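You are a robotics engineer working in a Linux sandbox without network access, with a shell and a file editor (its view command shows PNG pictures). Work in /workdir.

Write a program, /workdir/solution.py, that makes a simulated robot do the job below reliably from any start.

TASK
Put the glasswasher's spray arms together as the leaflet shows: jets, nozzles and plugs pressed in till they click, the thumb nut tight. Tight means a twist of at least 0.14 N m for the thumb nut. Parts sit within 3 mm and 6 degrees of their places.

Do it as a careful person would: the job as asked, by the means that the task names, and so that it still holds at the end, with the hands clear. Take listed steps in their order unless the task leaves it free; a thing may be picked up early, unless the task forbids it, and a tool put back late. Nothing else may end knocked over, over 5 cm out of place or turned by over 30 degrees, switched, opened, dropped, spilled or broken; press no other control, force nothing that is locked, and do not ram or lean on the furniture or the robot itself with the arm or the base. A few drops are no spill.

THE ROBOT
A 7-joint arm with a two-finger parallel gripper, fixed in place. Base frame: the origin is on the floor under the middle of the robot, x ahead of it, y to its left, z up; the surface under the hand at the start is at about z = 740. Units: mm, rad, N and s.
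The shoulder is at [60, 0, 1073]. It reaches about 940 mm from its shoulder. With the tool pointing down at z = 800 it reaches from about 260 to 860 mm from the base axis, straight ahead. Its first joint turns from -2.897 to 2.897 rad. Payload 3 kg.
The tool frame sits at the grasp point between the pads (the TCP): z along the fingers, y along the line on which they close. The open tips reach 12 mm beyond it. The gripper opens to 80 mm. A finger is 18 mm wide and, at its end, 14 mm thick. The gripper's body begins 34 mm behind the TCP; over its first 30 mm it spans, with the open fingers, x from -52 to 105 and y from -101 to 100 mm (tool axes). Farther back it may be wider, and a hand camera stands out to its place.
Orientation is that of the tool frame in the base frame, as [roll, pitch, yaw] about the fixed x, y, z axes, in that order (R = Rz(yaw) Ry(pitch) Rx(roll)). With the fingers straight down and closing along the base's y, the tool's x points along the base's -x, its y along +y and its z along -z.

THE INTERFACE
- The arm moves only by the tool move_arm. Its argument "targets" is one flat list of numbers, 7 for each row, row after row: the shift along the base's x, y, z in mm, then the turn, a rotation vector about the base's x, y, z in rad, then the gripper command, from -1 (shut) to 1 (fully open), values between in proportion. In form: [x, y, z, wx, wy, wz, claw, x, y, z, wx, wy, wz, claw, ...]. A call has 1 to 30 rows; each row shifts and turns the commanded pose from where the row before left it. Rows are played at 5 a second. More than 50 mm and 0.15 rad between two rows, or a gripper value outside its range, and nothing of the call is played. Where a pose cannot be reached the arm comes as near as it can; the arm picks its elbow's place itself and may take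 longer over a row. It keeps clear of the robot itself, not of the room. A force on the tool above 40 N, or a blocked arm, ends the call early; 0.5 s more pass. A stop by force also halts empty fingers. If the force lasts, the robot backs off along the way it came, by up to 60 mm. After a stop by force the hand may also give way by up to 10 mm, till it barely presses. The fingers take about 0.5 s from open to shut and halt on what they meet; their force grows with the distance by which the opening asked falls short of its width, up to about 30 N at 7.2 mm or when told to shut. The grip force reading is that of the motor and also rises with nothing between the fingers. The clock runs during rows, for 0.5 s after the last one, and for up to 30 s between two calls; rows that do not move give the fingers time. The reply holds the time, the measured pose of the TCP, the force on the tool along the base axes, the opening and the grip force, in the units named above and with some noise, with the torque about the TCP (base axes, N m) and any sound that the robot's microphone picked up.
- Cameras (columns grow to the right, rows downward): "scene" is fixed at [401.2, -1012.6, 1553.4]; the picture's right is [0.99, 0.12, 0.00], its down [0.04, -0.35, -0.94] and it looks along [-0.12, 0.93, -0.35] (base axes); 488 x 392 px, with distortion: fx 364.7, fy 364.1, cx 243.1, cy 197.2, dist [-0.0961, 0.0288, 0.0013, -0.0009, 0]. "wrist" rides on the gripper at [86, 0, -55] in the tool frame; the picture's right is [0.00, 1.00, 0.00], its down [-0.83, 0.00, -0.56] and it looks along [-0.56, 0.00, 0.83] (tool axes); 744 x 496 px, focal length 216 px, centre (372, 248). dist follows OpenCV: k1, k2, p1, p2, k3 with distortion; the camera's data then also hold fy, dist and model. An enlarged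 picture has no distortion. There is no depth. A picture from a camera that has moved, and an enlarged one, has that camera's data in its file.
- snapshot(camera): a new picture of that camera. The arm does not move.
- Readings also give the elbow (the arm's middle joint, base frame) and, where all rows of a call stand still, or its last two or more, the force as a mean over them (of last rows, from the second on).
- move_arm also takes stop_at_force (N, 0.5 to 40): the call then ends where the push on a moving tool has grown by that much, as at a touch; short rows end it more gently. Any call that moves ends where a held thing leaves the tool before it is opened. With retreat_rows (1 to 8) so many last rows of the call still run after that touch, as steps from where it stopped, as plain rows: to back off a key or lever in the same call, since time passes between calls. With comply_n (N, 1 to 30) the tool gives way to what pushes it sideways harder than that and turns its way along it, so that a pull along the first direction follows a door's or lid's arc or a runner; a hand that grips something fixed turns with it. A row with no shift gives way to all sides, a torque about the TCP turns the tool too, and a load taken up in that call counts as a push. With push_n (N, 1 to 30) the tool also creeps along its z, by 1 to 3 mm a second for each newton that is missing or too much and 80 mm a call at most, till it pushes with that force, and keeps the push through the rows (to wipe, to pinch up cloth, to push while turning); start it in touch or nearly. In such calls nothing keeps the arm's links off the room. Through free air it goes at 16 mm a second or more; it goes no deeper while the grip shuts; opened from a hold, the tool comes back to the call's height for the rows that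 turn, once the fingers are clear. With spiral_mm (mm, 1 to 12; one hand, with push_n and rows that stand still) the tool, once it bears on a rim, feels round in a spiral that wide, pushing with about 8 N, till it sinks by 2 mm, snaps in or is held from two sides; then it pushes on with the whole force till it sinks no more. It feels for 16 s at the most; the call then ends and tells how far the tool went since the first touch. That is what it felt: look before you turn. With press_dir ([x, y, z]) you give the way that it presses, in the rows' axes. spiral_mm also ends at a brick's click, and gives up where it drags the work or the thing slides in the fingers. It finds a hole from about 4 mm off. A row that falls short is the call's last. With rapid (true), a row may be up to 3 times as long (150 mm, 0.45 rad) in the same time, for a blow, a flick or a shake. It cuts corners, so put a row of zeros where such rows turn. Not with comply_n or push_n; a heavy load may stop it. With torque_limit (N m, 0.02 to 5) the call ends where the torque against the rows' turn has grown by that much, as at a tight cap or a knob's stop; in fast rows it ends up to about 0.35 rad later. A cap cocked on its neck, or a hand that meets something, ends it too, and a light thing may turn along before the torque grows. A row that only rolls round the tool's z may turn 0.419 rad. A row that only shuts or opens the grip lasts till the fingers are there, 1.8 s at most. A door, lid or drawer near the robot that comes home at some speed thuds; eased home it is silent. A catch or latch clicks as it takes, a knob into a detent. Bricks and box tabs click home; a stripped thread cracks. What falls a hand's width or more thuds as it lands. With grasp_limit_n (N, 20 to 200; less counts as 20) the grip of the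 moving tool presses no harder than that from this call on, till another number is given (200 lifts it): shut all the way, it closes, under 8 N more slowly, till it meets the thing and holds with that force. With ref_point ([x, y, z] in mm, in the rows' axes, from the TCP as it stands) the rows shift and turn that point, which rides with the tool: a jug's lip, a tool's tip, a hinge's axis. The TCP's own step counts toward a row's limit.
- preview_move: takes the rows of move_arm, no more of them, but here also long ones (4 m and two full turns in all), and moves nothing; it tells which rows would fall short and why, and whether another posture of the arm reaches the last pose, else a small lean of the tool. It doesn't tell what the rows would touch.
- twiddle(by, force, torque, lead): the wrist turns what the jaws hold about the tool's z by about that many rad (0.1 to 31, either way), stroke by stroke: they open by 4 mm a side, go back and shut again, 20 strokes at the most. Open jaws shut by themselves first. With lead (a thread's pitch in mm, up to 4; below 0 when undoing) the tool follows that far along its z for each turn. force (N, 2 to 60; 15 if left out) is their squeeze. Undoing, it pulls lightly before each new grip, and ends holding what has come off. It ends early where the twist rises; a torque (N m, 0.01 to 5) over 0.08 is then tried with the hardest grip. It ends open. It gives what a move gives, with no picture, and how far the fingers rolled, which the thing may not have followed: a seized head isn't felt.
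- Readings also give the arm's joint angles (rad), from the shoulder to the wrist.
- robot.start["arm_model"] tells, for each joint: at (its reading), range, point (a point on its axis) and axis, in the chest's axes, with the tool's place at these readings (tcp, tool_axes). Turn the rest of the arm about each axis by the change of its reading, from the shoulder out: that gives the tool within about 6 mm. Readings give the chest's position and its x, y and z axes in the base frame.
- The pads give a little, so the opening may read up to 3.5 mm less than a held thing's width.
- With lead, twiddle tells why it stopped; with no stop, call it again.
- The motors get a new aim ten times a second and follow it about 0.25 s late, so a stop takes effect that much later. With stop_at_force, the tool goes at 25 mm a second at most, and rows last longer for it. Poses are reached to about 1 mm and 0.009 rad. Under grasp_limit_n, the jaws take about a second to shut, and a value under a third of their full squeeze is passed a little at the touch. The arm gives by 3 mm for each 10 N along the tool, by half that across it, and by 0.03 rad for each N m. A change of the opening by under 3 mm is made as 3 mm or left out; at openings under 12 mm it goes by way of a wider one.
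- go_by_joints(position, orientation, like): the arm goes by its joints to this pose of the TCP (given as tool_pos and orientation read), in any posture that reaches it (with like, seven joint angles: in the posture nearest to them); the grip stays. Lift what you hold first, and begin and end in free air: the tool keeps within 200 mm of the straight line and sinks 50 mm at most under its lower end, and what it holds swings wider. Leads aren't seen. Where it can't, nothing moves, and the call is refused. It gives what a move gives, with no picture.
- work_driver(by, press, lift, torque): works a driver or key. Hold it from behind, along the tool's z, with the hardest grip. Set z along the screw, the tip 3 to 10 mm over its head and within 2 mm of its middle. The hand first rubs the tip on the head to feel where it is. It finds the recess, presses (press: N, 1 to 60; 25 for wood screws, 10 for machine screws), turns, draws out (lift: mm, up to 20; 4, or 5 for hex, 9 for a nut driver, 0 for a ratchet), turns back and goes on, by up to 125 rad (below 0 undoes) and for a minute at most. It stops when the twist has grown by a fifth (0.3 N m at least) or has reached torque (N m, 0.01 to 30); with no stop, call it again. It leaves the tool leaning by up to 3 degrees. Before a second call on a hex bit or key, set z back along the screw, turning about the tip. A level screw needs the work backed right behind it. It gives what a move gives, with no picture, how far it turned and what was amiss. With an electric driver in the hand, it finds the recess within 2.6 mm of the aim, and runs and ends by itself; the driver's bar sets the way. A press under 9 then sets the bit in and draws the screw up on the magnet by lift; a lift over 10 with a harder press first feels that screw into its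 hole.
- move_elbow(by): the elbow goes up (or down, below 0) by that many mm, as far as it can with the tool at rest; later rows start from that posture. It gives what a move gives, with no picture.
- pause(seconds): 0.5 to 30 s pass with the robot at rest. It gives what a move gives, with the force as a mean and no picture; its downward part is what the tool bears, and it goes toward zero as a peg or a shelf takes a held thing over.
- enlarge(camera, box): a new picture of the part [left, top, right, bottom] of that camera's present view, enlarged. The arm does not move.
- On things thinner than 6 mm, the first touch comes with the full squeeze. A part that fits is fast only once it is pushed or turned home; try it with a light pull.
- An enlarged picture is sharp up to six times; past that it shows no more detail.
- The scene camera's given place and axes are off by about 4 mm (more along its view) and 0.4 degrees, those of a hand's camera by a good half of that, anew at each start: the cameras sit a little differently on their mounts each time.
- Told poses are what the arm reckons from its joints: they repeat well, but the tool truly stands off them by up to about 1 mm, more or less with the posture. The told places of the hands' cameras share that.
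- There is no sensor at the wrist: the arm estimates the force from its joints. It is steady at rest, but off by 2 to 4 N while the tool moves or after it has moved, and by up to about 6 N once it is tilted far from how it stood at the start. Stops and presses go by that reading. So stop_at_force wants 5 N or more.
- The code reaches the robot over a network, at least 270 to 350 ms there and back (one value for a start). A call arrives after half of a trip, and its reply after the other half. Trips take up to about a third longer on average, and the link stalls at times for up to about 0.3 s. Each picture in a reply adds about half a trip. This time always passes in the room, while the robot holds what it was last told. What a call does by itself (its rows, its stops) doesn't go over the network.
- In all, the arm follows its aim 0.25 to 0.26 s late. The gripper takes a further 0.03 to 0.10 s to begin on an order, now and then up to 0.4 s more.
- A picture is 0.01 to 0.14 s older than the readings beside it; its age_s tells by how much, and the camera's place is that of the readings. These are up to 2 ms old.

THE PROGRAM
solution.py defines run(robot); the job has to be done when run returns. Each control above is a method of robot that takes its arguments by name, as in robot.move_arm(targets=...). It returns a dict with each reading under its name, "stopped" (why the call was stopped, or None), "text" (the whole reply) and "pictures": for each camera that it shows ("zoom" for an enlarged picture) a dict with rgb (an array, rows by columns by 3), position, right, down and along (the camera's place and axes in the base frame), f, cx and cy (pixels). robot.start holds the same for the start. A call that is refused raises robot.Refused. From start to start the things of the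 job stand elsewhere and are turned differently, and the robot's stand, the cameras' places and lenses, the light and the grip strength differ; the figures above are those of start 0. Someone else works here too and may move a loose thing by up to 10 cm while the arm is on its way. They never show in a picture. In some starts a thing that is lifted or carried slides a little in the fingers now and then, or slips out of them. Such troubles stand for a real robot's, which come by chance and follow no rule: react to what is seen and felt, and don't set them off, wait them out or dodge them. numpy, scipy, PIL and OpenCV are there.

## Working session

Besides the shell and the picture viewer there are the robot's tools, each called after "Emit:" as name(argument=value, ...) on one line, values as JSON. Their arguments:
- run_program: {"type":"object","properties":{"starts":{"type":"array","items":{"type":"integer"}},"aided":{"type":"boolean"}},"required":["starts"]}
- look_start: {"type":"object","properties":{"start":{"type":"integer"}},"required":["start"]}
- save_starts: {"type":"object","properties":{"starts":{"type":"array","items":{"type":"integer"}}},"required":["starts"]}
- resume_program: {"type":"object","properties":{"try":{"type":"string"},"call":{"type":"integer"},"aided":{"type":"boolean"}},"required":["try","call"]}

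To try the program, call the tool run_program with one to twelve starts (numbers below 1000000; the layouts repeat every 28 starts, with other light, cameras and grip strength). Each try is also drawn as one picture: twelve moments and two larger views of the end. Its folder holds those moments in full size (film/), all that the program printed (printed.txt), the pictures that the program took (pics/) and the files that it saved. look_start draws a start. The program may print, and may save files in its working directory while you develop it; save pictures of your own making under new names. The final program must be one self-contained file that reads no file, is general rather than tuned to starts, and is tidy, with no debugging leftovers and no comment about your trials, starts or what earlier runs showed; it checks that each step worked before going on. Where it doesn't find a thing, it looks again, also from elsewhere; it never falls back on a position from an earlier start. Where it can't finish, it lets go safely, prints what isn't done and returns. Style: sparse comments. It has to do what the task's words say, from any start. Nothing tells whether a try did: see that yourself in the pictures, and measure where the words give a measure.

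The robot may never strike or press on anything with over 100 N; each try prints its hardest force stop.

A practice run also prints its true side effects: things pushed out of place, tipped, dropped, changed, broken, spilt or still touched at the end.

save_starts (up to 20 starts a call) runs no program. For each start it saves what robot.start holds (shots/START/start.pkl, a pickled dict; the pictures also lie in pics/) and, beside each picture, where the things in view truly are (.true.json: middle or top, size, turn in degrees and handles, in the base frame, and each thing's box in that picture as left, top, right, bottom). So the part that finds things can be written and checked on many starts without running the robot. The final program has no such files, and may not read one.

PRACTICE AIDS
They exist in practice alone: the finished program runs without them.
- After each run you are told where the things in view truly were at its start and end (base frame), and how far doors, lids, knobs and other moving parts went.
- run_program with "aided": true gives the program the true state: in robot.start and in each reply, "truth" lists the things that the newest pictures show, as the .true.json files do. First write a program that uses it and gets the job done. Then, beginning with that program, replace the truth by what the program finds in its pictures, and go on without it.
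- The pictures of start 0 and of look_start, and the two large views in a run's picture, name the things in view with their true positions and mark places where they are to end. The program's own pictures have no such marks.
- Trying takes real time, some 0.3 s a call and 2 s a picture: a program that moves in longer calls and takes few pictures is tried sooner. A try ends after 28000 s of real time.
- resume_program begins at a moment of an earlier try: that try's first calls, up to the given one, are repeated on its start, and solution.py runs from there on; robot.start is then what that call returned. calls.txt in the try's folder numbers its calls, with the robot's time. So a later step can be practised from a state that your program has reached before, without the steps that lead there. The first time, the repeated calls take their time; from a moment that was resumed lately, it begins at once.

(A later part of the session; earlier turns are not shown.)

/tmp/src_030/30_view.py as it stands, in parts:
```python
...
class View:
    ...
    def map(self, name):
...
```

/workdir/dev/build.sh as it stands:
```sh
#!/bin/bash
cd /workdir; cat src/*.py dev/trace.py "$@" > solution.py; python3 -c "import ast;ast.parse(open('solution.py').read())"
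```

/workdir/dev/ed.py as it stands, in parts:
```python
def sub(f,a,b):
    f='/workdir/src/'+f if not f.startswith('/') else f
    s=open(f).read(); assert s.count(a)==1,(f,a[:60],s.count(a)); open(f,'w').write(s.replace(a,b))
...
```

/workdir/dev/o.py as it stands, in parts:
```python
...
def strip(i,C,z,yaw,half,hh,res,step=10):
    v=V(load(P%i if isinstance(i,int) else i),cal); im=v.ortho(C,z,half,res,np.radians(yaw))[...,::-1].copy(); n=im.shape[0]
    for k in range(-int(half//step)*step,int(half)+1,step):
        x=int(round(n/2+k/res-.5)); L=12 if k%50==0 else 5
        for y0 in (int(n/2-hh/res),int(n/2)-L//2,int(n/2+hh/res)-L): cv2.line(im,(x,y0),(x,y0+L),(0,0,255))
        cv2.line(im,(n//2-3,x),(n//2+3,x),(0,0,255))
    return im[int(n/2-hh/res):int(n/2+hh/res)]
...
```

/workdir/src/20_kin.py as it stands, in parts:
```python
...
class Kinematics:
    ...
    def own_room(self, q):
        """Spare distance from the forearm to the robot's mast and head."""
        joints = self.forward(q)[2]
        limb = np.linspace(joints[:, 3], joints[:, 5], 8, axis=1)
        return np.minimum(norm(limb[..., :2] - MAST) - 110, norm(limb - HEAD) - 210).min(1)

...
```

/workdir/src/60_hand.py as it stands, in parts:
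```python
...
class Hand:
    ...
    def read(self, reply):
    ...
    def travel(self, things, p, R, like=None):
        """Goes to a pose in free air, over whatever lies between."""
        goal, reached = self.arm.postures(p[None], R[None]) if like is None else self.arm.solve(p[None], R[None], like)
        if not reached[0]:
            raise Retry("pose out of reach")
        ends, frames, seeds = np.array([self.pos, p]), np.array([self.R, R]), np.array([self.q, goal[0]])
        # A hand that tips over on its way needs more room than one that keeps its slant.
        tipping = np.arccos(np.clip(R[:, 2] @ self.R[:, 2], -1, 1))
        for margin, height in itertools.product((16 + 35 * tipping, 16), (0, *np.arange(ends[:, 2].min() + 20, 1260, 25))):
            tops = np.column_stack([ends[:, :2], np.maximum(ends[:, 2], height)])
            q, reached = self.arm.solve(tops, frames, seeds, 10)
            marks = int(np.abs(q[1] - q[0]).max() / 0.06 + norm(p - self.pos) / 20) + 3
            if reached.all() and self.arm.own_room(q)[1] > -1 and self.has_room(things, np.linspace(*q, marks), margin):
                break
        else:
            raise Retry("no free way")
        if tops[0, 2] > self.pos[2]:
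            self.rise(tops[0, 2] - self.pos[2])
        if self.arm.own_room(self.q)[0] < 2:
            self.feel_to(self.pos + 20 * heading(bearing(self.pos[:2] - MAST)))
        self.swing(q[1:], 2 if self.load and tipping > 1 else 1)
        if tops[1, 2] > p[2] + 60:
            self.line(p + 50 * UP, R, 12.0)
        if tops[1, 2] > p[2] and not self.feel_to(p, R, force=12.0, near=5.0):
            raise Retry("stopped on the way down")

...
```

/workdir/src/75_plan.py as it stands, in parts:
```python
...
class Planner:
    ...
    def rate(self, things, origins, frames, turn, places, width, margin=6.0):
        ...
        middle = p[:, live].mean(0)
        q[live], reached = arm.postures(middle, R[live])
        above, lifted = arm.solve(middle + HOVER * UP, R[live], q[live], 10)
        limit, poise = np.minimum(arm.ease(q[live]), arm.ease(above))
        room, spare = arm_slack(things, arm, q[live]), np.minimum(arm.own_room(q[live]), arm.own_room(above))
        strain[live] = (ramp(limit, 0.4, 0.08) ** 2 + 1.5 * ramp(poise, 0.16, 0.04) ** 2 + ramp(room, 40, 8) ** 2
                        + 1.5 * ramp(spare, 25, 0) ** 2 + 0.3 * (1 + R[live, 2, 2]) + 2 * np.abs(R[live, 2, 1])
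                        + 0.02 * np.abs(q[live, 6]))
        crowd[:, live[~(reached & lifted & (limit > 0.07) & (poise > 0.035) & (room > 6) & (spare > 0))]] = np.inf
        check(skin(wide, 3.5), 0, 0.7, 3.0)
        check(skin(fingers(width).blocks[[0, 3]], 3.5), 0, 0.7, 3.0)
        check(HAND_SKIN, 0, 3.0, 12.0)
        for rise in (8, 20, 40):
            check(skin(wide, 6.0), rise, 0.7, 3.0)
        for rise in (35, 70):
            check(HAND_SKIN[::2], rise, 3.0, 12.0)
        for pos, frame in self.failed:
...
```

```bash
cd /workdir; python3 - <<'E'
exec(open('/workdir/dev/ed.py').read())
sub('60_hand.py','self.arm.own_room(q)[1] > -1','self.arm.own_room(q)[1] > 2')
sub('75_plan.py','(spare > 0))]]','(spare > 4))]]')
E
cat src/30_view.py src/40_shape.py src/50_fit.py
```

```text
class Lens:
    """What is learned about the wrist camera: its colour cast and its mounting error."""

    def __init__(self):
        self.gain = np.ones(3, np.float32)
        self.error = np.zeros(6)


class View:
    """A wrist picture with its calibrated geometry and its colour maps."""

    def __init__(self, picture, lens):
        self.lens, self.raw, self.maps = lens, np.asarray(picture["rgb"]), {}
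        told = np.column_stack([picture["right"], picture["down"], picture["along"]])
        self.told = np.array(picture["position"], float), Rotation.from_matrix(told).as_matrix()
        self.f, self.centre = picture["f"], np.array([picture["cx"], picture["cy"]]) - 0.5
        self.size = np.array(self.raw.shape[1::-1])
        self.blocked = np.zeros(self.raw.shape[:2], np.uint8)
        self.mount(lens.error)

    def mount(self, error, shift=0.0):
        self.eye = self.told[0] + self.told[1] @ error[3:] + shift
        self.axes = self.told[1] @ rot(error[:3] / 200)

    def depth(self, points):
        return (points - self.eye) @ self.axes[:, 2]

    def project(self, points):
        local = (points - self.eye) @ self.axes
        return self.centre + self.f * local[..., :2] / np.maximum(local[..., 2:], 1.0)

    def sees(self, points):
        uv = self.project(points)
        inside = ((uv > 2) & (uv < self.size - 3)).all(-1)
        cell = np.clip(uv, 0, self.size - 1).astype(int)
        return inside & (self.blocked[cell[..., 1], cell[..., 0]] == 0)

    def hide(self, things, margin):
        for thing in things:
            for block in thing.shape.blocks + margin * np.array([0, 0, 0, 1, 1, 1, 0]):
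                outline = self.project(thing.world(skin([block], 6.0 if block[6] else 1000.0)))
                cv2.fillConvexPoly(self.blocked, cv2.convexHull(np.clip(outline, -30000, 30000).astype(np.int32)), 1)

    def without(self, things=(), edges_of=()):
        """A copy in which some things, and the edges of others, are masked."""
        view = copy.copy(self)
        view.blocked, view.maps = self.blocked.copy(), {}
        view.hide([thing for thing in things if self.depth(thing.pos) > 30], 3.0)
        for thing in edges_of:
            for pixel in self.project(visible_edges(thing, self)[0]).astype(int).tolist():
                cv2.circle(view.blocked, pixel, 5, 1, -1)
        return view

    def map(self, name):
        if name not in self.maps:
            if name == "rgb":
                gain = self.lens.gain
                self.maps[name] = cv2.GaussianBlur(np.minimum(self.raw * gain, 255 * gain.min()), (0, 0), 0.8)
            elif name == "free":
                self.maps[name] = (self.blocked == 0).astype(np.float32)
            else:
                self.maps[name] = COLOUR_MAPS[name](*np.moveaxis(self.map("rgb"), -1, 0)).astype(np.float32)
        return self.maps[name]

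    def sample(self, name, uv):
        flat = np.reshape(uv, (-1, 2)).T[::-1]
        image = np.atleast_3d(self.map(name))
        values = [ndimage.map_coordinates(image[..., k], flat, order=1, mode="nearest") for k in range(image.shape[2])]
        return np.stack(values, -1).reshape(uv.shape[:-1] + (-1,))

    def flatten(self, name, grid, z):
        """The named map as it lies on the level plane z."""
        plane = np.column_stack([grid.step * grid.axes[:, 0], grid.step * grid.axes[:, 1],
                                 at_height(grid.corner, z) - self.eye])
        inner = np.array([[self.f, 0, self.centre[0]], [0, self.f, self.centre[1]], [0, 0, 1]])
        flat = cv2.warpPerspective(self.map(name), inner @ self.axes.T @ plane, grid.shape[::-1],
                                   flags=cv2.INTER_LINEAR | cv2.WARP_INVERSE_MAP)
        along = self.axes[:, 2] @ plane
        behind = along[0] * np.arange(grid.shape[1]) + along[1] * np.arange(grid.shape[0])[:, None] + along[2] < 1
        flat[behind] = 0
        return flat


class Grid:
    """A level raster round a middle, for flattened pictures."""

    def __init__(self, middle, half, step, yaw=0.0):
        half = np.broadcast_to(half, 2)
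        self.step, self.axes, self.yaw = step, rot_z(yaw), yaw
        self.corner = at_height(middle, 0) - self.axes[:, :2] @ half
        self.shape = tuple(int(2 * h / step) + 1 for h in half[::-1])

    def world(self, cell, z):
        return self.corner + self.step * np.asarray(cell, float) @ self.axes[:, :2].T + np.multiply.outer(z, UP)

    def cell(self, points):
        return (points - self.corner) @ self.axes[:, :2] / self.step


def ramp(x, low, high):
    return np.clip((x - low) / (high - low), 0, 1)


COLOUR_MAPS = {
    "grey": lambda r, g, b: (r + g + b) / 3,
    "white": lambda r, g, b: ramp(np.minimum(np.minimum(r, g), b), 0.55, 0.85),
    "black": lambda r, g, b: ramp(np.max([r, g, b], 0), 0.85, 0.6) * ramp(np.ptp([r, g, b], axis=0) / (g + 0.2), 0.22, 0.12),
    "green": lambda r, g, b: ramp((g - r) / (g + 0.1), 0.12, 0.28) * ramp((g - b) / (g + 0.1), 0.0, 0.1),
    "blue": lambda r, g, b: np.maximum(b - np.maximum(r, g), 0) * 3,
    "red": lambda r, g, b: np.maximum(r - g - np.abs(g - b) - 0.03, 0) * 2,
    "brass": lambda r, g, b: ramp((np.minimum(r, g) - b - 0.3 * np.abs(r - g)) / (g + 0.1), 0.1, 0.35),
    "yellow": lambda r, g, b: np.maximum(np.minimum(r, g) - b - 0.2 * np.maximum(r - g, 0) - 0.03, 0) * 2.5,
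}


class Shape:
    """A rigid form as rounded blocks (for contact and hiding) and edge elements (for seeing)."""

    def __init__(self, spacing=3.0):
        self.spacing, self.colour, self.profile, self.close, self.ways = spacing, None, None, self, []
        self.blocks = np.zeros((0, 7))
        self.edges = np.zeros((0, 4, 3))
        self.creases = np.zeros(0, bool)

    def block(self, half, radius, low, high, at=(0, 0)):
        half = np.broadcast_to(half, 2)
        self.blocks = np.vstack([self.blocks, [*at, (low + high) / 2, *half, (high - low) / 2, radius]])
        return self

    def _add(self, points, tangents, first, second, crease):
        rows = np.stack(np.broadcast_arrays(points, tangents, first, second), -2).reshape(-1, 4, 3)
        self.edges = np.concatenate([self.edges, rows])
        self.creases = np.r_[self.creases, np.full(len(rows), crease)]

    def _loop(self, core, radius, at):
        count = max(4, int(np.pi * radius / 2 / self.spacing + 0.5)) if radius else 0
        points, normals = [], []
        for k, signs in enumerate([(1, 1), (-1, 1), (-1, -1), (1, -1)]):
            corner = np.r_[np.multiply(core, signs) + at, 0]
            arc = heading((k + (np.arange(count) + 0.5) / max(count, 1)) * np.pi / 2)
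            out, length = heading((k + 1) * np.pi / 2), 2 * core[k % 2]
            steps = int(length / self.spacing + 0.5)
            run = np.outer((np.arange(steps) + 0.5) * length / max(steps, 1), np.cross(UP, out))
            points += [corner + radius * arc, corner + radius * out + run]
            normals += [arc, np.tile(out, (steps, 1))]
        return np.vstack(points), np.vstack(normals)

    def sweep(self, profile, core=(0, 0), creases=(), at=(0, 0)):
        """Edges of a (radius, height) profile, bottom to top, swept round a rectangle or a point."""
        profile = np.array(profile, float)
        steps = unit(np.diff(profile, axis=0))
        faces = np.vstack([[0, -1], steps[:, ::-1] * [1, -1], [0, 1]])
        for k, (radius, height) in enumerate(profile):
            a, b = faces[k], faces[k + 1]
            if a[0] * b[1] - a[1] * b[0] > 1e-6:
                points, out = self._loop(core, radius, at)
                self._add(points + height * UP, np.cross(UP, out), a[0] * out + a[1] * UP,
                          b[0] * out + b[1] * UP, k in creases)
        if not any(core):
            angles = np.arange(48) * np.pi / 24
            out = heading(angles)
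            for start, end, step, face in zip(profile, profile[1:], steps, faces[1:]):
                count = int(norm(end - start) / self.spacing + 0.5) if step[1] > 0.5 else 0
                for radius, height in start + np.outer((np.arange(count) + 0.5) / max(count, 1), end - start):
                    sides = [face[0] * heading(angles + d) + face[1] * UP for d in (-np.pi / 48, np.pi / 48)]
                    self._add(radius * out + height * UP + np.r_[at, 0], step[0] * out + step[1] * UP, *sides, False)
        return self

    def hole(self, radius, height, core=(0, 0), at=(0, 0), face=UP):
        points, out = self._loop(core, radius, at)
        self._add(points + height * UP, np.cross(UP, out), face, -out, True)
        return self

    def keep(self, wanted):
        chosen = wanted(self.edges[:, 0])
        self.edges, self.creases = self.edges[chosen], self.creases[chosen]
        return self


class Thing:
    """A shape at a pose."""

    def __init__(self, shape, pos, R=None):
        self.shape, self.pos = shape, np.array(pos, float)
        self.R = np.eye(3) if R is None else np.array(R)
        self.support, self.views = 0.0, []

    @property
    def axis(self):
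        return self.R[:, 2]

    @property
    def yaw(self):
        return bearing(self.R[:, 0])

    def world(self, local):
        return self.pos + np.asarray(local, float) @ self.R.T

    def local(self, points):
        return (points - self.pos) @ self.R

    def moved(self, pos, R):
        return Thing(self.shape, pos + R @ self.pos, R @ self.R)

    def copy(self):
        return Thing(self.shape, self.pos, self.R)

    def corners(self, margin=0.0):
        signs = np.array([[x, y, z] for x in (-1, 1) for y in (-1, 1) for z in (-1, 1)])
        blocks = self.shape.blocks[:, None]
        return self.world(blocks[..., :3] + signs * (blocks[..., 3:6] + margin)).reshape(-1, 3)

    def distance(self, points):
        local = self.local(points).astype(np.float32)
        best = np.full(local.shape[:-1], np.inf, np.float32)
        for x, y, z, hx, hy, hz, radius in self.shape.blocks.tolist():
            dx, dy = np.abs(local[..., 0] - x) - (hx - radius), np.abs(local[..., 1] - y) - (hy - radius)
            side = np.hypot(np.maximum(dx, 0), np.maximum(dy, 0)) + np.minimum(np.maximum(dx, dy), 0) - radius
            dz = np.abs(local[..., 2] - z) - hz
            best = np.minimum(best, np.hypot(np.maximum(side, 0), np.maximum(dz, 0))
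                              + np.minimum(np.maximum(side, dz), 0))
        return best


def merged(parts):
    """One shape from things that stand square to its axes."""
    shape = Shape()
    for part in parts:
        blocks, edges = part.shape.blocks.copy(), part.shape.edges @ part.R.T
        blocks[:, :3], blocks[:, 3:6] = part.world(blocks[:, :3]), blocks[:, 3:6] @ np.abs(part.R.T)
        edges[:, 0] += part.pos
        shape.blocks, shape.edges = np.vstack([shape.blocks, blocks]), np.concatenate([shape.edges, edges])
        shape.creases = np.r_[shape.creases, part.shape.creases]
    return shape


def distance_to(things, points, cap):
    """Signed distance from each point to the nearest thing, up to cap."""
    flat = points.reshape(-1, 3)
    best = np.full(len(flat), cap, np.float32)
    low, high = flat.min(0, initial=1e9), flat.max(0, initial=-1e9)
    for thing in things:
        corners = thing.corners()
        start, end = corners.min(0) - cap, corners.max(0) + cap
        if (start < high).all() and (end > low).all():
            near = np.flatnonzero(flat[:, 2] < end[2])
            near = near[((flat[near] > start) & (flat[near] < end)).all(1)]
            best[near] = np.minimum(best[near], thing.distance(flat[near]))
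    return best.reshape(points.shape[:-1])


def skin(blocks, spacing):
    """Points over the surface of rounded blocks."""
    found = []
    for *middle, hx, hy, hz, radius in blocks:
        half = np.array([hx, hy, hz])
        lines = [np.linspace(-h, h, int(np.ceil(2 * h / spacing)) + 1) for h in half]
        points = np.stack(np.meshgrid(*lines), -1).reshape(-1, 3)
        points = points[(np.abs(points) > half - 1e-6).any(1)]
        core = np.clip(points[:, :2], radius - half[:2], half[:2] - radius)
        out = points[:, :2] - core
        points[:, :2] = core + unit(out) * np.minimum(norm(out), radius)[:, None]
        found.append(points + middle)
    return np.vstack(found)


def in_sight(points, view, things):
    """Which points have none of the things in front of them."""
    steps = np.array([2.5, 5, 8, 12, 17, 23, 30, 40, 52, 66, 80, 95, 110])
    march = points[:, None] + unit(view.eye - points)[:, None] * steps[:, None]
    return distance_to(things, march, 1.0).min(1) > -0.3


def visible_edges(thing, view, others=()):
    """World points, tangents and outward directions of the thing's edges that the view shows."""
    edges = thing.shape.edges
    rays = thing.local(view.eye) - edges[:, 0]
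    facing = (edges[:, 2:] * rays[:, None]).sum(-1) > 0
    edges = edges[(facing[:, 0] != facing[:, 1]) | (thing.shape.creases & facing.any(1))]
    edges = edges[view.sees(thing.world(edges[:, 0]))]
    edges = edges[in_sight(thing.world(edges[:, 0]), view, [thing, *others])]
    return thing.world(edges[:, 0]), edges[:, 1] @ thing.R.T, (edges[:, 2] + edges[:, 3]) @ thing.R.T


def match_edges(thing, view, reach, others=()):
    """For each shown edge: its point, the normal of its sight plane, the picture's offset (mm) and its weight."""
    points, tangents, outward = visible_edges(thing, view, others)
    if len(points) < 4:
        return np.zeros((0, 3)), np.zeros((0, 3)), np.zeros(0), np.zeros(0), np.zeros(0)
    normals = unit(np.cross(points - view.eye, tangents))
    normals *= np.where((normals * outward).sum(1) < 0, -1, 1)[:, None]
    uv, along = view.project(points), unit(view.project(points + 0.1 * tangents) - view.project(points))
    across = along[:, ::-1] * [1, -1]
    scale = ((view.project(points + 0.1 * normals) - uv) * across).sum(1) * 10
    across, scale = across * np.sign(scale)[:, None], np.abs(scale) + 1e-6
    span = np.maximum(reach * scale, 2.0)
    ticks = np.linspace(-1, 1, 2 * int(np.clip(span.mean(), 4, 16)) + 1)
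    line = uv[:, None] + (span[:, None] * ticks)[..., None] * across[:, None]
    gap = (np.maximum(1.0, span * (ticks[1] - ticks[0]))[:, None] * across)[:, None]
    inner, outer = view.sample("rgb", line - gap), view.sample("rgb", line + gap)
    contrast = norm(inner - outer) / (0.02 + 0.02 * norm(inner + outer))
    best = np.argmax(np.sqrt(np.maximum(contrast, 0)) * (1 - 0.4 * ticks ** 2), 1)
    rows, middle = np.arange(len(best)), np.clip(best, 1, len(ticks) - 2)
    a, b, c = (contrast[rows, middle + k] for k in (-1, 0, 1))
    shift = np.clip((c - a) / np.maximum(4 * b - 2 * a - 2 * c, 1e-6), -1, 1)
    offset = (ticks[middle] + shift * (ticks[1] - ticks[0])) * span / scale
    return points, normals, offset, ramp(b, 0.4, 1.2) * (best == middle), 1 / scale


def fit(thing, views, reaches, slack, others=(), axes=np.eye(3), anchor=None):
    """Moves the thing onto its edges in the views; slack is the prior spread in mm and rad along axes."""
    anchor = anchor or Thing(thing.shape, thing.pos, thing.R)
    turn = np.kron(np.eye(2), axes)
    prior = turn @ np.diag(1 / np.square(slack)) @ turn.T
    support = 0.0
    for reach in reaches:
        matches = [match_edges(thing, view, reach, others) for view in views]
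        points, normals, offset, weight, pixel = (np.concatenate(m) for m in zip(*matches))
        if len(points) < 12:
            support = 0.0
            break
        jac = np.hstack([normals, np.cross(points - thing.pos, normals)])
        drift = np.r_[thing.pos - anchor.pos, rotvec(thing.R @ anchor.R.T)]
        noise, step = np.hypot(0.15, 0.4 * pixel), np.zeros(6)
        for width in (reach / 2, reach / 4, reach / 6):
            w = weight / (1 + ((offset - jac @ step) / np.maximum(width, noise)) ** 2) ** 2 / (3 * noise) ** 2
            step = np.linalg.solve(jac.T * w @ jac + prior, jac.T @ (w * offset) - prior @ drift)
        thing.pos, thing.R = thing.pos + step[:3], rot(step[3:]) @ thing.R
        support = np.mean(weight * (np.abs(offset - jac @ step) < 0.35 + 0.8 * pixel))
    thing.support = support
    return thing


def level(shift, lift=0.01, spin=1e-5, lean=1e-5):
    return np.array([shift, shift, lift, lean, lean, spin])


def calibrate(lens, views, rack):
    """Finds the camera's mounting error from the rack as seen from several sides, each with its own arm error."""
    shifts = np.zeros((len(views), 3))
    spread = np.r_[level(20, 0.5, 0.2, 0.003), 1.0, 1.0, 1.0, 3.0, 3.0, 3.0, 1.0, np.full(shifts.size, 0.7)]
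    prior, start = np.diag(1 / np.square(spread)), Thing(rack.shape, at_height(rack.pos, RACK_Z), rack.R)
    for reach in (12, 10, 8, 6, 5, 4, 3, 2, 1.5, 1, 1):
        rows = []
        for view, own in zip(views, np.eye(len(views))):
            points, normals, offset, weight, pixel = match_edges(rack, view, reach)
            camera = [np.cross(points - view.eye, normals) @ view.axes / 200, normals @ view.axes]
            rows.append(np.column_stack([offset, weight, np.hypot(0.2, 0.3 * pixel), normals, np.cross(points - rack.pos, normals),
                                         -np.hstack(camera), pixel, -np.kron(own, normals)]))
        rows = np.vstack(rows)
        (offset, weight, noise), jac = rows[:, :3].T, rows[:, 3:]
        drift = np.r_[rack.pos - start.pos, rotvec(rack.R @ start.R.T), lens.error, 0, shifts.ravel()]
        step = np.zeros(len(drift))
        for width in (reach / 2, reach / 3, reach / 4):
            w = weight / (1 + ((offset - jac @ step) / np.maximum(width, 1.5 * noise)) ** 2) ** 2 / (6 * noise) ** 2
            step = np.linalg.solve(jac.T * w @ jac + prior, jac.T @ (w * offset) - prior @ drift)
        rack.pos, rack.R, lens.error = rack.pos + step[:3], rot(step[3:6]) @ rack.R, lens.error + step[6:12]
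        shifts += step[13:].reshape(-1, 3)
        for view, shift in zip(views, shifts):
            view.mount(lens.error, shift)
    rack.support = np.mean(weight * (np.abs(offset - jac @ step) < 2 * noise))
```

```bash
cd /workdir; cat src/55_shade.py src/70_find.py
```

```text
def head_middle(part):
    return part.world(sum(part.shape.band) / 2 * UP)


def cast(part, origins, rays):
    """Where rays meet a push-fit part: how far along, the outward normal, and the share of its colour."""
    (x, y, z), (dx, dy, dz) = (np.moveaxis(v, -1, 0).astype(np.float32) for v in (part.local(origins), rays @ part.R))
    flat, mixed, square = dx * dx + dy * dy, x * dx + y * dy, x * x + y * y
    depth, face = np.full(x.shape, np.inf, np.float32), np.zeros(x.shape, int)
    profile = part.shape.profile
    with np.errstate(all="ignore"):
        for k, ((r0, z0), (r1, z1)) in enumerate(zip(profile, profile[1:])):
            if z0 == z1:
                t = (z0 - z) / dz
                hit = square + t * (2 * mixed + t * flat) < max(r0, r1) ** 2
            else:
                slope = (r1 - r0) / (z1 - z0)
                r = r0 + slope * (z - z0)
                a, b = flat - (slope * dz) ** 2, mixed - slope * r * dz
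                t = (-b - np.sqrt(b * b - a * (square - r * r))) / a
                hit = np.abs(z + t * dz - (z0 + z1) / 2) < (z1 - z0) / 2
            hit &= t < depth
            depth, face = np.where(hit, t, depth), np.where(hit, k, face)
    solid = np.isfinite(depth)
    depth = np.where(solid, depth, 0)
    x, y = x + depth * dx, y + depth * dy
    radius = np.hypot(x, y) + 1e-6
    run, rise = np.moveaxis(unit(np.diff(profile, axis=0))[face], -1, 0)
    normals = np.stack([rise * x / radius, rise * y / radius, -run], -1) @ part.R.T
    return solid, depth, normals, solid & ~((face == len(profile) - 2) & (radius < part.shape.orifice))


class Window:
    """Small patches of some views round one place, against which a shaded push-fit part is fitted."""

    def __init__(self, shape, middle, views, others, step=1.2):
        lines = np.arange(-24, 24.01, step)
        square = np.stack(np.meshgrid(lines, lines), -1)
        jitter = np.random.default_rng(0).uniform(-0.3, 0.3, square.shape) * step
        depths = np.r_[-60:-24:4, -24:21:1.5, 21:140:7]
        alike = [thing for thing in others if thing.shape is shape or (thing.shape, shape) == (WASHER, NOZZLE)]
        self.step, patches = step, []
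        for view in views:
            frame = frame_about(unit(middle - view.eye))
            spots = middle + square @ frame[:, :2].T
            wanted = view.sees(spots) & (norm(square) < 24.5)
            if wanted[norm(square) < 12].mean() > 0.25:
                rays = unit(spots - view.eye)
                march = spots[..., None, :] + rays[..., None, :] * depths[:, None]
                own = wanted & (distance_to(alike, march, 3.0).min(-1) > 2)
                cover = np.where(distance_to(others, march[:, :, :39], 1.0) < 0, depths[:39] - 0.7, 99.0).min(-1)
                seen = cv2.GaussianBlur(view.sample(shape.colour, view.project(spots))[..., 0], (0, 0), 0.7)
                blur = np.hypot(0.7, 1.2 * view.depth(middle) / view.f / step)
                strength = np.percentile(seen[norm(square) < 12], 75) + 0.15
                patches.append((frame, spots + jitter @ frame[:, :2].T, rays, wanted, own, cover, seen / strength, blur))
        self.count = len(patches)
        if patches:
            (self.frames, self.spots, self.rays, self.open, self.wanted, self.cover, self.seen,
             self.blurs) = map(np.array, zip(*patches))

    def compare(self, part):
        """The misfit of each pixel, and its slopes against shifts and turns of the part."""
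        solid, depth, normals, coloured = cast(part, self.spots, self.rays)
        rise = (self.spots[..., 2] + depth * self.rays[..., 2] - head_middle(part)[2]) / 10
        shading = np.stack([np.ones_like(rise), *np.moveaxis(normals, -1, 0), rise * (1 - normals[..., 2])], -1)
        layers = np.concatenate([coloured[..., None] * shading, np.stack([solid, depth], -1)], -1).astype(np.float32)
        layers = np.array([cv2.GaussianBlur(layer, (0, 0), blur) for layer, blur in zip(layers, self.blurs)])
        depth = layers[..., 6] / (layers[..., 5] + 1e-3)
        shown = self.wanted * ramp(self.cover - depth, -1, 1)
        basis = (layers[..., :5] * shown[..., None]).reshape(self.count, -1, 5)
        ridge = np.diag([1.0, 8, 8, 3, 3]) / self.step ** 2
        light = np.linalg.solve(basis.transpose(0, 2, 1) @ basis + ridge, basis.transpose(0, 2, 1)
                                @ self.seen.reshape(self.count, -1, 1) + ridge @ [[0.7], [0], [0], [0.2], [0.2]])
        drawn = (layers[..., :5] @ light[:, None])[..., 0]
        down, right = np.gradient(drawn, self.step, axis=(1, 2))
        frames = self.frames[:, None, None]
        slope = -shown[..., None] * (right[..., None] * frames[..., 0] + down[..., None] * frames[..., 1])
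        slope -= (slope * self.rays).sum(-1, keepdims=True) * frames[..., 2]
        lever = self.spots + depth[..., None] * self.rays - head_middle(part)
        misfit = self.seen * self.wanted - drawn * shown
        return misfit.ravel(), np.concatenate([slope, np.cross(lever, slope)], -1).reshape(-1, 6)

    def detail(self, patches):
        return np.sum((patches - 0.7 * ndimage.gaussian_filter(patches, 2.5 / self.step, axes=(1, 2))) ** 2)

    def fit(self, part, rounds, slack, axes=np.eye(3)):
        """Moves the part to where it explains most of its colour; that share is its support."""
        part.support = 0.0
        if not self.count:
            return part
        turn, drift = np.kron(np.eye(2), axes), np.zeros(6)
        prior = turn @ np.diag(1 / np.square(slack)) @ turn.T
        for _ in range(rounds):
            misfit, jac = self.compare(part)
            weighted = jac.T * (2 * self.step ** 2 / (1 + (misfit / 0.4) ** 2))
            spin = np.r_[0, 0, 0, 100 * part.axis]
            step = np.linalg.solve(weighted @ jac + prior + np.outer(spin, spin), 1.5 * weighted @ misfit - prior @ drift)
            step /= max(1, norm(step[:3]) / 4, norm(step[3:]) / 0.3)
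            middle, drift = head_middle(part), drift + step
            part.pos, part.R = middle + step[:3] + rot(step[3:]) @ (part.pos - middle), rot(step[3:]) @ part.R
        misfit = self.compare(part)[0].reshape(self.seen.shape)
        _, depth, _, coloured = cast(part, self.spots, self.rays)
        outline = coloured & self.open & (depth < self.cover)
        filled = (outline & self.wanted & (self.seen > 0.3)).sum() / (outline.sum() + 1)
        part.support = (1 - self.detail(misfit) / (self.detail(self.seen * self.wanted) + 1)) * ramp(filled, 0.15, 0.55)
        return part


FREE_POSE = np.array([8.0, 8.0, 8.0, 0.6, 0.6, 0.6])


def balance(view, pixels):
    """Sets the colour gains so that these neutral pixels come out as a grey of 1."""
    view.lens.gain = (1 / np.maximum(np.median(pixels.reshape(-1, 3), axis=0), 1)).astype(np.float32)
    view.maps.clear()


def correlate(field, grid, points, weights, yaw):
    """The weighted sum of the field under a pattern of points, for every place of the pattern."""
    cells = np.rint(points[:, :2] @ rot_z(yaw - grid.yaw)[:2, :2].T / grid.step).astype(int)
    half = np.abs(cells).max(0) + 1
    kernel = np.zeros(2 * half[::-1] + 1, np.float32)
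    np.add.at(kernel, (cells[:, 1] + half[1], cells[:, 0] + half[0]), weights)
    return cv2.filter2D(field.astype(np.float32), -1, kernel, borderType=cv2.BORDER_CONSTANT)


def peaks(scores, count, apart):
    """The best places in a stack of score maps, as (score, layer, cell)."""
    best, layer, found = scores.max(0), scores.argmax(0), []
    for _ in range(count):
        row, column = np.unravel_index(best.argmax(), best.shape)
        found.append((best[row, column], layer[row, column], (column, row)))
        cv2.circle(best, (int(column), int(row)), int(apart), -9.0, -1)
    return found


def colour_field(views, name, grid, z):
    free = [view.flatten("free", grid, z) for view in views]
    total = sum(np.minimum(view.flatten(name, grid, z), 1) * f for view, f in zip(views, free))
    return total / np.maximum(sum(free), min(2, len(views)))


def colour_spots(shape, views, grid, top, count):
    """Places up to that height where the views agree on a shape's colour, as (score, point)."""
    heights = TABLE_Z + np.arange(2, top, 3.0)
    volume = np.array([colour_field(views, shape.colour, grid, z) for z in heights]) ** 2
    volume = ndimage.uniform_filter(volume, [3, *[int(1.3 * shape.radius / grid.step)] * 2], mode="constant")
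    volume -= ndimage.uniform_filter(volume.max(0), int(70 / grid.step))
    return [(score, grid.world(cell, heights[layer])) for score, layer, cell in peaks(volume, count, 1.5 * shape.radius / grid.step)]


def edge_field(views, grid, z):
    """Edge directions on the plane z as doubled angles, averaged over the views."""
    total, seen = np.zeros((2, *grid.shape), np.float32), 0
    for view in views:
        image = np.log(view.flatten("rgb", grid, z) + 0.2)
        free = cv2.erode(view.flatten("free", grid, z), np.ones((3, 3), np.uint8)) > 0.99
        gx, gy = cv2.Sobel(image, -1, 1, 0), cv2.Sobel(image, -1, 0, 1)
        total += np.stack([(gx * gx - gy * gy).sum(2), 2 * (gx * gy).sum(2)]) * free / ((gx * gx + gy * gy).sum(2) + 0.3)
        seen = seen + free
    return [cv2.GaussianBlur(part / np.maximum(seen, min(2, len(views))), (0, 0), 0.7) for part in total]


def edge_scores(shape, views, grid, z, yaws):
    """How well the shape's upper edges lie on picture edges, at every place and yaw."""
    edges = shape.edges[shape.creases | (shape.edges[:, 3, 2] > 0.99)]
    heights = np.round(edges[:, 0, 2] / 2) * 2
    scores = np.zeros((len(yaws), *grid.shape), np.float32)
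    for height in np.unique(heights):
        points, tangents = edges[heights == height, 0], edges[heights == height, 1]
        if len(points) > 0.1 * len(edges):
            cos, sin = edge_field(views, grid, z + points[:, 2].mean())
            for score, yaw in zip(scores, yaws):
                twice = 2 * (bearing(tangents) + yaw - grid.yaw)
                score -= correlate(cos, grid, points, np.cos(twice), yaw) + correlate(sin, grid, points, np.sin(twice), yaw)
    return scores / len(edges)


def find_trays(view, foot):
    grid, yaws = Grid(foot, 1150, 7.0), np.radians(np.arange(0, 180, 4))
    green = colour_field([view], "green", grid, TRAY_Z + 4)
    rim = TRAY.edges[TRAY.edges[:, 0, 2] > 0]
    points = np.vstack([rim[:, 0] - 9 * rim[:, 2], rim[:, 0] + 14 * rim[:, 2]])
    scores = np.array([correlate(green, grid, points, np.repeat([1, -1], len(rim)) / len(rim), yaw) for yaw in yaws])
    trays = []
    for score, layer, cell in peaks(scores, 2, 220 / grid.step):
        pos, yaw = grid.world(cell, TABLE_Z), yaws[layer]
        if score > 0.55 and 250 < norm((pos - foot)[:2]) < 1000:
            trays.append(Thing(TRAY, pos, rot_z(yaw + np.pi * (heading(yaw + np.pi / 2) @ (pos - foot) < 0))))
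            trays[-1].support = score
    return trays


def ring_tones(thing, views, others=()):
    """Per view, the share of a ring's shown face that has its colour; a face may gleam, so a dark wall counts too."""
    shape, out, shares = thing.shape, heading(np.arange(16) * np.pi / 8), []
    face = out * (shape.radius + shape.bore) / 2
    zones = [(face, -UP), (face + shape.high * UP, UP), (shape.radius * out + shape.high / 2 * UP, out)]
    for view in views:
        tones = []
        for points, normals in zones[:2 if shape.colour == "white" else 3]:
            facing = (unit(thing.local(view.eye) - points) * normals).sum(1) > 0.1
            points = thing.world(points)
            points = points[facing & view.sees(points) & in_sight(points, view, others)]
            tones += [view.sample(shape.colour, view.project(points)).clip(0, 1).mean()] if len(points) > 2 else []
        shares += [max(tones)] if tones else []
    return shares


def resting(shape, spot, frames):
    """Where the origin of a part lies when it touches the ground at a spot."""
    return spot - np.outer((np.array(frames)[:, 2] @ skin(shape.blocks, 3.0).T).min(1), UP)


def flipped(thing):
    return Thing(thing.shape, thing.world(2 * thing.shape.blocks[0, :3]), thing.R @ np.diag([1.0, -1.0, -1.0]))


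def find_bars(shape, views, grid, others, count=8):
    """Where a spray arm may lie in any way, from pairs of long edges that are level or slope."""
    heights, steps, lines = TABLE_Z + np.arange(12, 160, 4.0), np.arange(-120, 121, 15), []
    views, middle = [view.without(edges_of=others) for view in views], (np.array(grid.shape[::-1]) - 1) / 2
    fields = np.array([edge_field(views, grid, z) for z in heights])
    halves = np.rint(shape.blocks[0, 4:6] / grid.step).astype(int)
    for yaw in np.radians(np.arange(0, 180, 2)):
        turn = cv2.getRotationMatrix2D(tuple(middle), np.degrees(yaw - grid.yaw), 1)
        along = np.tensordot(-heading(2 * (yaw - grid.yaw))[:2].astype(np.float32), fields, (0, 1))
        along = np.array([cv2.warpAffine(layer, turn, grid.shape[::-1])[:, ::4].T for layer in along]).clip(0, 0.6)
        pairs = np.max([np.sqrt(np.roll(along, half, 2) * np.roll(along, -half, 2)) for half in halves], 0)
        padded = np.pad(pairs, ((20, 20), (20, 20), (0, 0)))
        for pitch in np.arange(-0.6, 0.61, 0.05):
            offsets = 20 + np.rint(np.outer(steps, [np.sin(pitch) / 4, np.cos(pitch) / (4 * grid.step)])).astype(int)
            score = sum(padded[rise:rise + pairs.shape[0], run:run + pairs.shape[1]] for rise, run in offsets)
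            layer, column, row = np.unravel_index(score.argmax(), score.shape)
            top = grid.world(cv2.invertAffineTransform(turn) @ [4 * column, row, 1], heights[layer])
            lines.append((score.max(), Thing(shape, top, rot_z(yaw) @ rot([0, -pitch, 0]))))
    bars = []
    for _, line in sorted(lines, key=lambda line: -line[0]):
        ends = line.world([[-90, 0, 0], [90, 0, 0]])
        if len(bars) < count and all(np.abs(bar.local(ends)[:, 1:]).max() > 14 for bar in bars):
            bars.append(line)
    return [Thing(shape, bar.world([shift, 0, -9] - way @ shape.blocks[0, :3]), bar.R @ way)
            for bar in bars for way in shape.ways for shift in (-20, 0, 20)]


def find_rings(shape, views, grid, others, count=3):
    """Where a ring may lie in any way and at any height, from its colour."""
    spots = [spot for _, spot in colour_spots(shape, views, grid, 125, count + 12) if distance_to(others, spot, 5.0) > -3]
    return [Thing(shape, spot - R @ shape.blocks[0, :3], R) for spot in spots[:count] for R in (np.eye(3), *shape.ways)]


def tumbled(start):
    """Poses of a thing that leans, or lies on its side or back, about where an upright one was tried."""
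    shape = start.shape
    return [Thing(shape, resting(shape, start.pos, [R])[0] - at_height(R @ shape.blocks[0, :3], 0), R)
            for R in start.R @ np.array(shape.ways)]


def shaken(thing):
    """Poses near a match in which like edges may have been mixed up."""
    if thing.shape in ARMS:
        return [Thing(thing.shape, thing.world([shift, 0, 0]), thing.R) for shift in (-24, -16, -8, 8, 16, 24)]
    middle, turns = thing.shape.blocks[0, :3], thing.R @ rot(0.45 * heading(np.arange(6) * np.pi / 3))
    return [Thing(thing.shape, thing.world(middle + shift * UP) - R @ middle, R) for shift in (-6, 0, 6) for R in (thing.R, *turns)]


def find_level(shape, views, grid, heights, yaws=(0.0,), others=(), count=3):
    """The best match of a shape that rests near one of the heights, upright if that fits well; or None."""
    scores = np.concatenate([edge_scores(shape, views, grid, z, yaws) for z in heights])
    if shape.colour:
        face = heading(np.arange(24) * np.pi / 12) * (shape.radius + shape.bore) / 2
        tones = [correlate(colour_field(views, shape.colour, grid, z + shape.high), grid, face, 1 / 24, 0.0) for z in heights]
        scores = (np.maximum(scores, 0) + 0.1) * ramp(np.array(tones), 0.05, 0.55)
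    starts = [Thing(shape, grid.world(cell, heights[layer // len(yaws)]), rot_z(yaws[layer % len(yaws)]))
              for score, layer, cell in peaks(scores, count, 12 / grid.step)]

    def weighed(thing, spread, penalty=0.0, reaches=(5, 3, 2, 1.5, 1)):
        fit(thing, views, reaches, spread, others)
        if shape.ways:
            gap = distance_to([TABLE, *others], thing.world(skin(shape.blocks, 6.0)), 12.0).min()
            sag = 4 * (shape in ARMS or thing.pos[2] > TABLE_Z + 80)
            tones = ring_tones(thing, views, others) if shape.colour else [1.0, 1.0]
            tone = ramp(np.mean(tones), 0.1, 0.7) if len(tones) > 1 else 0.0
            thing.support = thing.support * tone * (-sag - 4.5 * reaches[-1] < gap < 5.5 * reaches[-1]) - penalty
        return thing

    def likeliest(*things):
        return max(things, key=lambda thing: thing.support)

    best = likeliest(*(weighed(start.copy(), level(10, 3, 0.1 if len(yaws) > 1 else 1e-5)) for start in starts))
    if shape.ways and best.support < 0.8:
        trials = sum(map(tumbled, starts[:3]), (find_bars if shape in ARMS else find_rings)(shape, views, grid, others))
        trials = sorted((weighed(trial, FREE_POSE, 0.0, (12, 8, 5, 3, 2)) for trial in trials), key=lambda trial: -trial.support)
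        best = likeliest(best, *(weighed(trial, FREE_POSE, 0.07) for trial in trials[:8]))
        best = likeliest(best, *(weighed(trial, FREE_POSE, 0.07) for trial in shaken(best)))
    if shape in (RINSE_ARM, NUT):
        best = likeliest(best, weighed(flipped(best), FREE_POSE, 0.07 * (best.axis[2] > -0.9)))
    elif shape.colour and best.axis[2] < 0:
        twin = flipped(best)
        best.pos, best.R = twin.pos, twin.R
    return best if best.support > 0.3 else None


def find_leaflet(views, middle, yaw):
    """The leaning card, from the bright foot line nearest the front."""
    grid, yaws = Grid(middle, (420, 260), 3.0, yaw), yaw + np.radians(np.arange(-20, 21, 1.5))
    foot = np.outer(np.linspace(-208, 208, 120), [1.0, 0.0])
    steps = []
    for view in views:
        light = cv2.dilate(np.log(view.flatten("grey", grid, TABLE_Z + 2) + 0.2), np.ones((2, 2), np.uint8))
        free = cv2.erode(view.flatten("free", grid, TABLE_Z + 2), np.ones((13, 3), np.uint8)) > 0.99
        front = np.roll(ndimage.median_filter(light, (7, 1)), 5, 0)
        behind = np.roll(ndimage.median_filter(light, (5, 1)), -3, 0)
        green = cv2.dilate(view.flatten("green", grid, TABLE_Z + 2), np.ones((9, 3), np.uint8))
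        steps.append(np.where(free, np.clip((behind - front) / 0.25, -1, 1) * (1 - green), np.nan))
    field = np.nan_to_num(np.fmin.reduce(steps))
    ends = np.outer(np.r_[-250:-220:3, 220:250:3], [1.0, 0.0])
    weights = np.r_[np.ones(len(foot)), -np.ones(len(ends))] / len(foot)
    scores = np.array([correlate(field, grid, np.vstack([foot, ends]), weights, y) for y in yaws])
    score, layer, cell = peaks(ndimage.uniform_filter1d(scores, 3, 1), 1, 1)[0]
    if score > 0.4:
        return Thing(LEAFLET, grid.world(cell, TABLE_Z), rot_z(yaws[layer]) @ rot([np.pi / 2 - LEAFLET_LEAN, 0, 0]))
    return None


def find_heaps(views, grid):
    """Large blue patches, such as a cloth, as tall blocks."""
    blue = (colour_field(views, "blue", grid, TABLE_Z + 25) > 0.3).astype(np.uint8)
    blue = cv2.morphologyEx(blue, cv2.MORPH_OPEN, np.ones((int(55 / grid.step),) * 2, np.uint8))
    heaps = []
    for contour in cv2.findContours(blue, cv2.RETR_EXTERNAL, cv2.CHAIN_APPROX_SIMPLE)[0]:
        corner, size = np.reshape(cv2.boundingRect(contour), (2, 2))
        shape = Shape().block(size * grid.step / 2 + 15, 30, 0, 170)
        heaps.append(Thing(shape, grid.world(corner + size / 2, TABLE_Z), grid.axes))
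    return heaps


START_AXES = np.vstack([heading(np.arange(n) * 2 * np.pi / n + tilt) * np.sin(tilt) + UP * np.cos(tilt)
                        for n, tilt in ((6, 0.7), (8, np.pi / 2), (5, 2.4))])


def fit_any_way(shape, middle, views, others):
    """The likeliest resting pose of a push-fit part whose head lies about middle."""
    coarse = Window(shape, middle, views, others, 2.0)
    rough = [coarse.fit(Thing(shape, middle - 5 * axis, frame_about(axis)), 4, FREE_POSE) for axis in START_AXES]
    rough.sort(key=lambda part: -part.support)
    middle, probes, trials = head_middle(rough[0]), skin(shape.blocks, 3.0), []
    window = Window(shape, middle, views, others, 1.0)

    def judge(part, solids, bonus):
        gap = abs(distance_to(solids, part.world(probes), 9.0).min()) if solids else 0.0
        trials.append((np.log(1 - min(part.support, 0.999)) - bonus + 0.12 * max(gap - 1.2, 0), part))

    for part in rough[:4]:
        judge(window.fit(part, 6, FREE_POSE), [TABLE, *others], 0.0)
    for floor in (TABLE_Z, TRAY_Z, TRAY_Z + 7, RACK_Z):
        for axis, rise in ((UP, STEM), (-UP, shape.high)):
            if abs(floor + rise + 6 * axis[2] - middle[2]) < 9:
                part = Thing(shape, at_height(middle, floor + rise), frame_about(axis))
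                judge(window.fit(part, 4, level(8, 0.15)), [TABLE, *others], 0.45)
    for rack in (thing for thing in others if thing.shape is RACK):
        for hole in rack.world(RACK.holes):
            if norm(hole + 7 * UP - middle) < 9:
                judge(window.fit(Thing(shape, hole), 3, level(1.5, 0.15)), [], 0.5)
    return min(trials, key=lambda trial: trial[0])[1]


def fit_held(start, view, side, others):
    """The pose of a thing between the pads, where it may have slid down or swung about the closing line."""
    shape, trials = start.shape, []
    across = unit(np.cross(start.pos - view.eye, side))
    axes = np.column_stack([np.cross(side, across), side, across])
    # Size tells little about depth, so guesses that fix the depth come first.
    firm = [0.1, 1.0, 2.0, 0.005, 0.04 if shape.profile else 0.005, 0.005]
    free = [3.0, 2.0, 3.0, 0.05, 0.3, 0.05] if shape.profile else [2.5, 1.0, 2.5, 0.005, 0.08, 0.005]
    guesses = [(firm, slide, 0) for slide in (0, 2.5, 5, 8, 12) if shape not in ARMS]
    guesses += [(free, slide, swing) for swing in (0, 0.3, -0.3)[:3 if shape.profile else 1] for slide in (0, 4, 8, 12)]
    window = shape.profile and Window(shape, head_middle(start), [view], others, 0.8)
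    for spread, slide, swing in guesses:
        guess = Thing(shape, start.pos - slide * UP, rot(swing * side) @ start.R)
        if window and spread is free:
            window.fit(guess, 15, spread, axes)
        trial = fit(Thing(shape.close, guess.pos, guess.R), [view], (3, 2, 1.2, 0.8, 0.6, 0.6), spread, others, axes)
        stray = abs((trial.pos - guess.pos) @ across) if spread is firm else 0.0
        trials.append((trial.support - 0.004 * stray ** 2 - 0.003 * slide - 0.07 * (spread is free), trial))
        if trial.support > 0.86 and stray < 2:
            break
    best = max(trials, key=lambda trial: trial[0])[1]
    shown, whole = (len(visible_edges(best, view, things)[0]) for things in (others, ()))
    return best if best.support > (0.55 if shape.profile else 0.4) and shown > 0.5 * whole else None


def nearby(things, point, reach=50.0):
    return [thing for thing in things if thing is not TABLE and thing.distance(point) < reach]


def find_push_fits(shape, views, grid, others, count, top=44.0):
    """Parts of one colour, from where the views agree on that colour; the other things are left out."""
    solids, found = [thing for thing in others if thing.shape not in (TRAY, RACK, TABLE.shape, HUB, *ARMS)], []

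    def estimate(middle, rest):
        shown, near = [view for view in views if view.sees(middle)], nearby(others + rest, middle)
        part = fit_any_way(shape, middle, shown, near)
        probes, part.views = part.world(np.vstack([skin(shape.blocks, 3.0), 5 * UP])), shown
        rests = distance_to([TABLE, *near], probes, 9.0).min() < 4
        part.support *= len(shown) > 1 and rests and distance_to(solids + rest, probes, 1.0).min() > -3.5
        return part

    for score, middle in colour_spots(shape, views, grid, top, count + 14):
        sure = sum(part.support > 0.9 for part in found)
        if score > 0.1 and sure < count and len(found) < count + 2 and distance_to(solids + found, middle, 5.0) > 3:
            found += [part for part in [estimate(middle, found)] if part.support > 0.45]
    for k, part in enumerate(found):
        rest = found[:k] + found[k + 1:]
        if nearby(rest, head_middle(part), 32):
            found[k] = estimate(head_middle(part), rest)
    return sorted((part for part in found if part.support > 0.7), key=lambda part: -part.support)[:count]
```

```bash
cd /workdir; cat > dev/lint.py <<'E'
import ast,glob,collections
src=''.join(open(f).read() for f in sorted(glob.glob('/workdir/src/*.py')))
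T=ast.parse(src); loads=collections.Counter()
for n in ast.walk(T):
    if isinstance(n,ast.Name) and isinstance(n.ctx,ast.Load): loads[n.id]+=1
    if isinstance(n,ast.Attribute) and isinstance(n.ctx,ast.Load): loads[n.attr]+=1
for n in ast.walk(T):
    if isinstance(n,(ast.FunctionDef,ast.ClassDef)) and not loads[n.name] and n.name not in('__init__','run'): print('unused def',n.name)
    if isinstance(n,ast.Attribute) and isinstance(n.ctx,ast.Store) and not loads[n.attr]: print('unused attr',n.attr,n.lineno)
    if isinstance(n,ast.FunctionDef):
        st={m.id for m in ast.walk(n) if isinstance(m,ast.Name) and isinstance(m.ctx,ast.Store)}|{a.arg for a in n.args.args}
        ld={m.id for m in ast.walk(n) if isinstance(m,ast.Name) and isinstance(m.ctx,ast.Load)}
        if st-ld-{'_','self'}: print('unused local',n.name,st-ld-{'_','self'})
for n in T.body:
    if isinstance(n,ast.Assign):
        for m in ast.walk(n):
            if isinstance(m,ast.Name) and isinstance(m.ctx,ast.Store) and not loads[m.id]: print('unused global',m.id)
    if isinstance(n,(ast.Import,ast.ImportFrom)):
        for a in n.names:
            if not loads[a.asname or a.name]: print('unused import',a.name)
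L=src.split('\n'); print(len(L),'lines; longest',max(map(len,L)),'over 125:',sum(len(l)>125 for l in L),'comments',sum(l.strip().startswith('#') for l in L))
E
python3 dev/lint.py; dev/build.sh; rm -rf /tmp/src_033; cp -r src /tmp/src_033
```

```text
unused local edge_scores {'score'}
unused local find_level {'score'}
unused global _
2259 lines; longest 134 over 125: 16 comments 6
```

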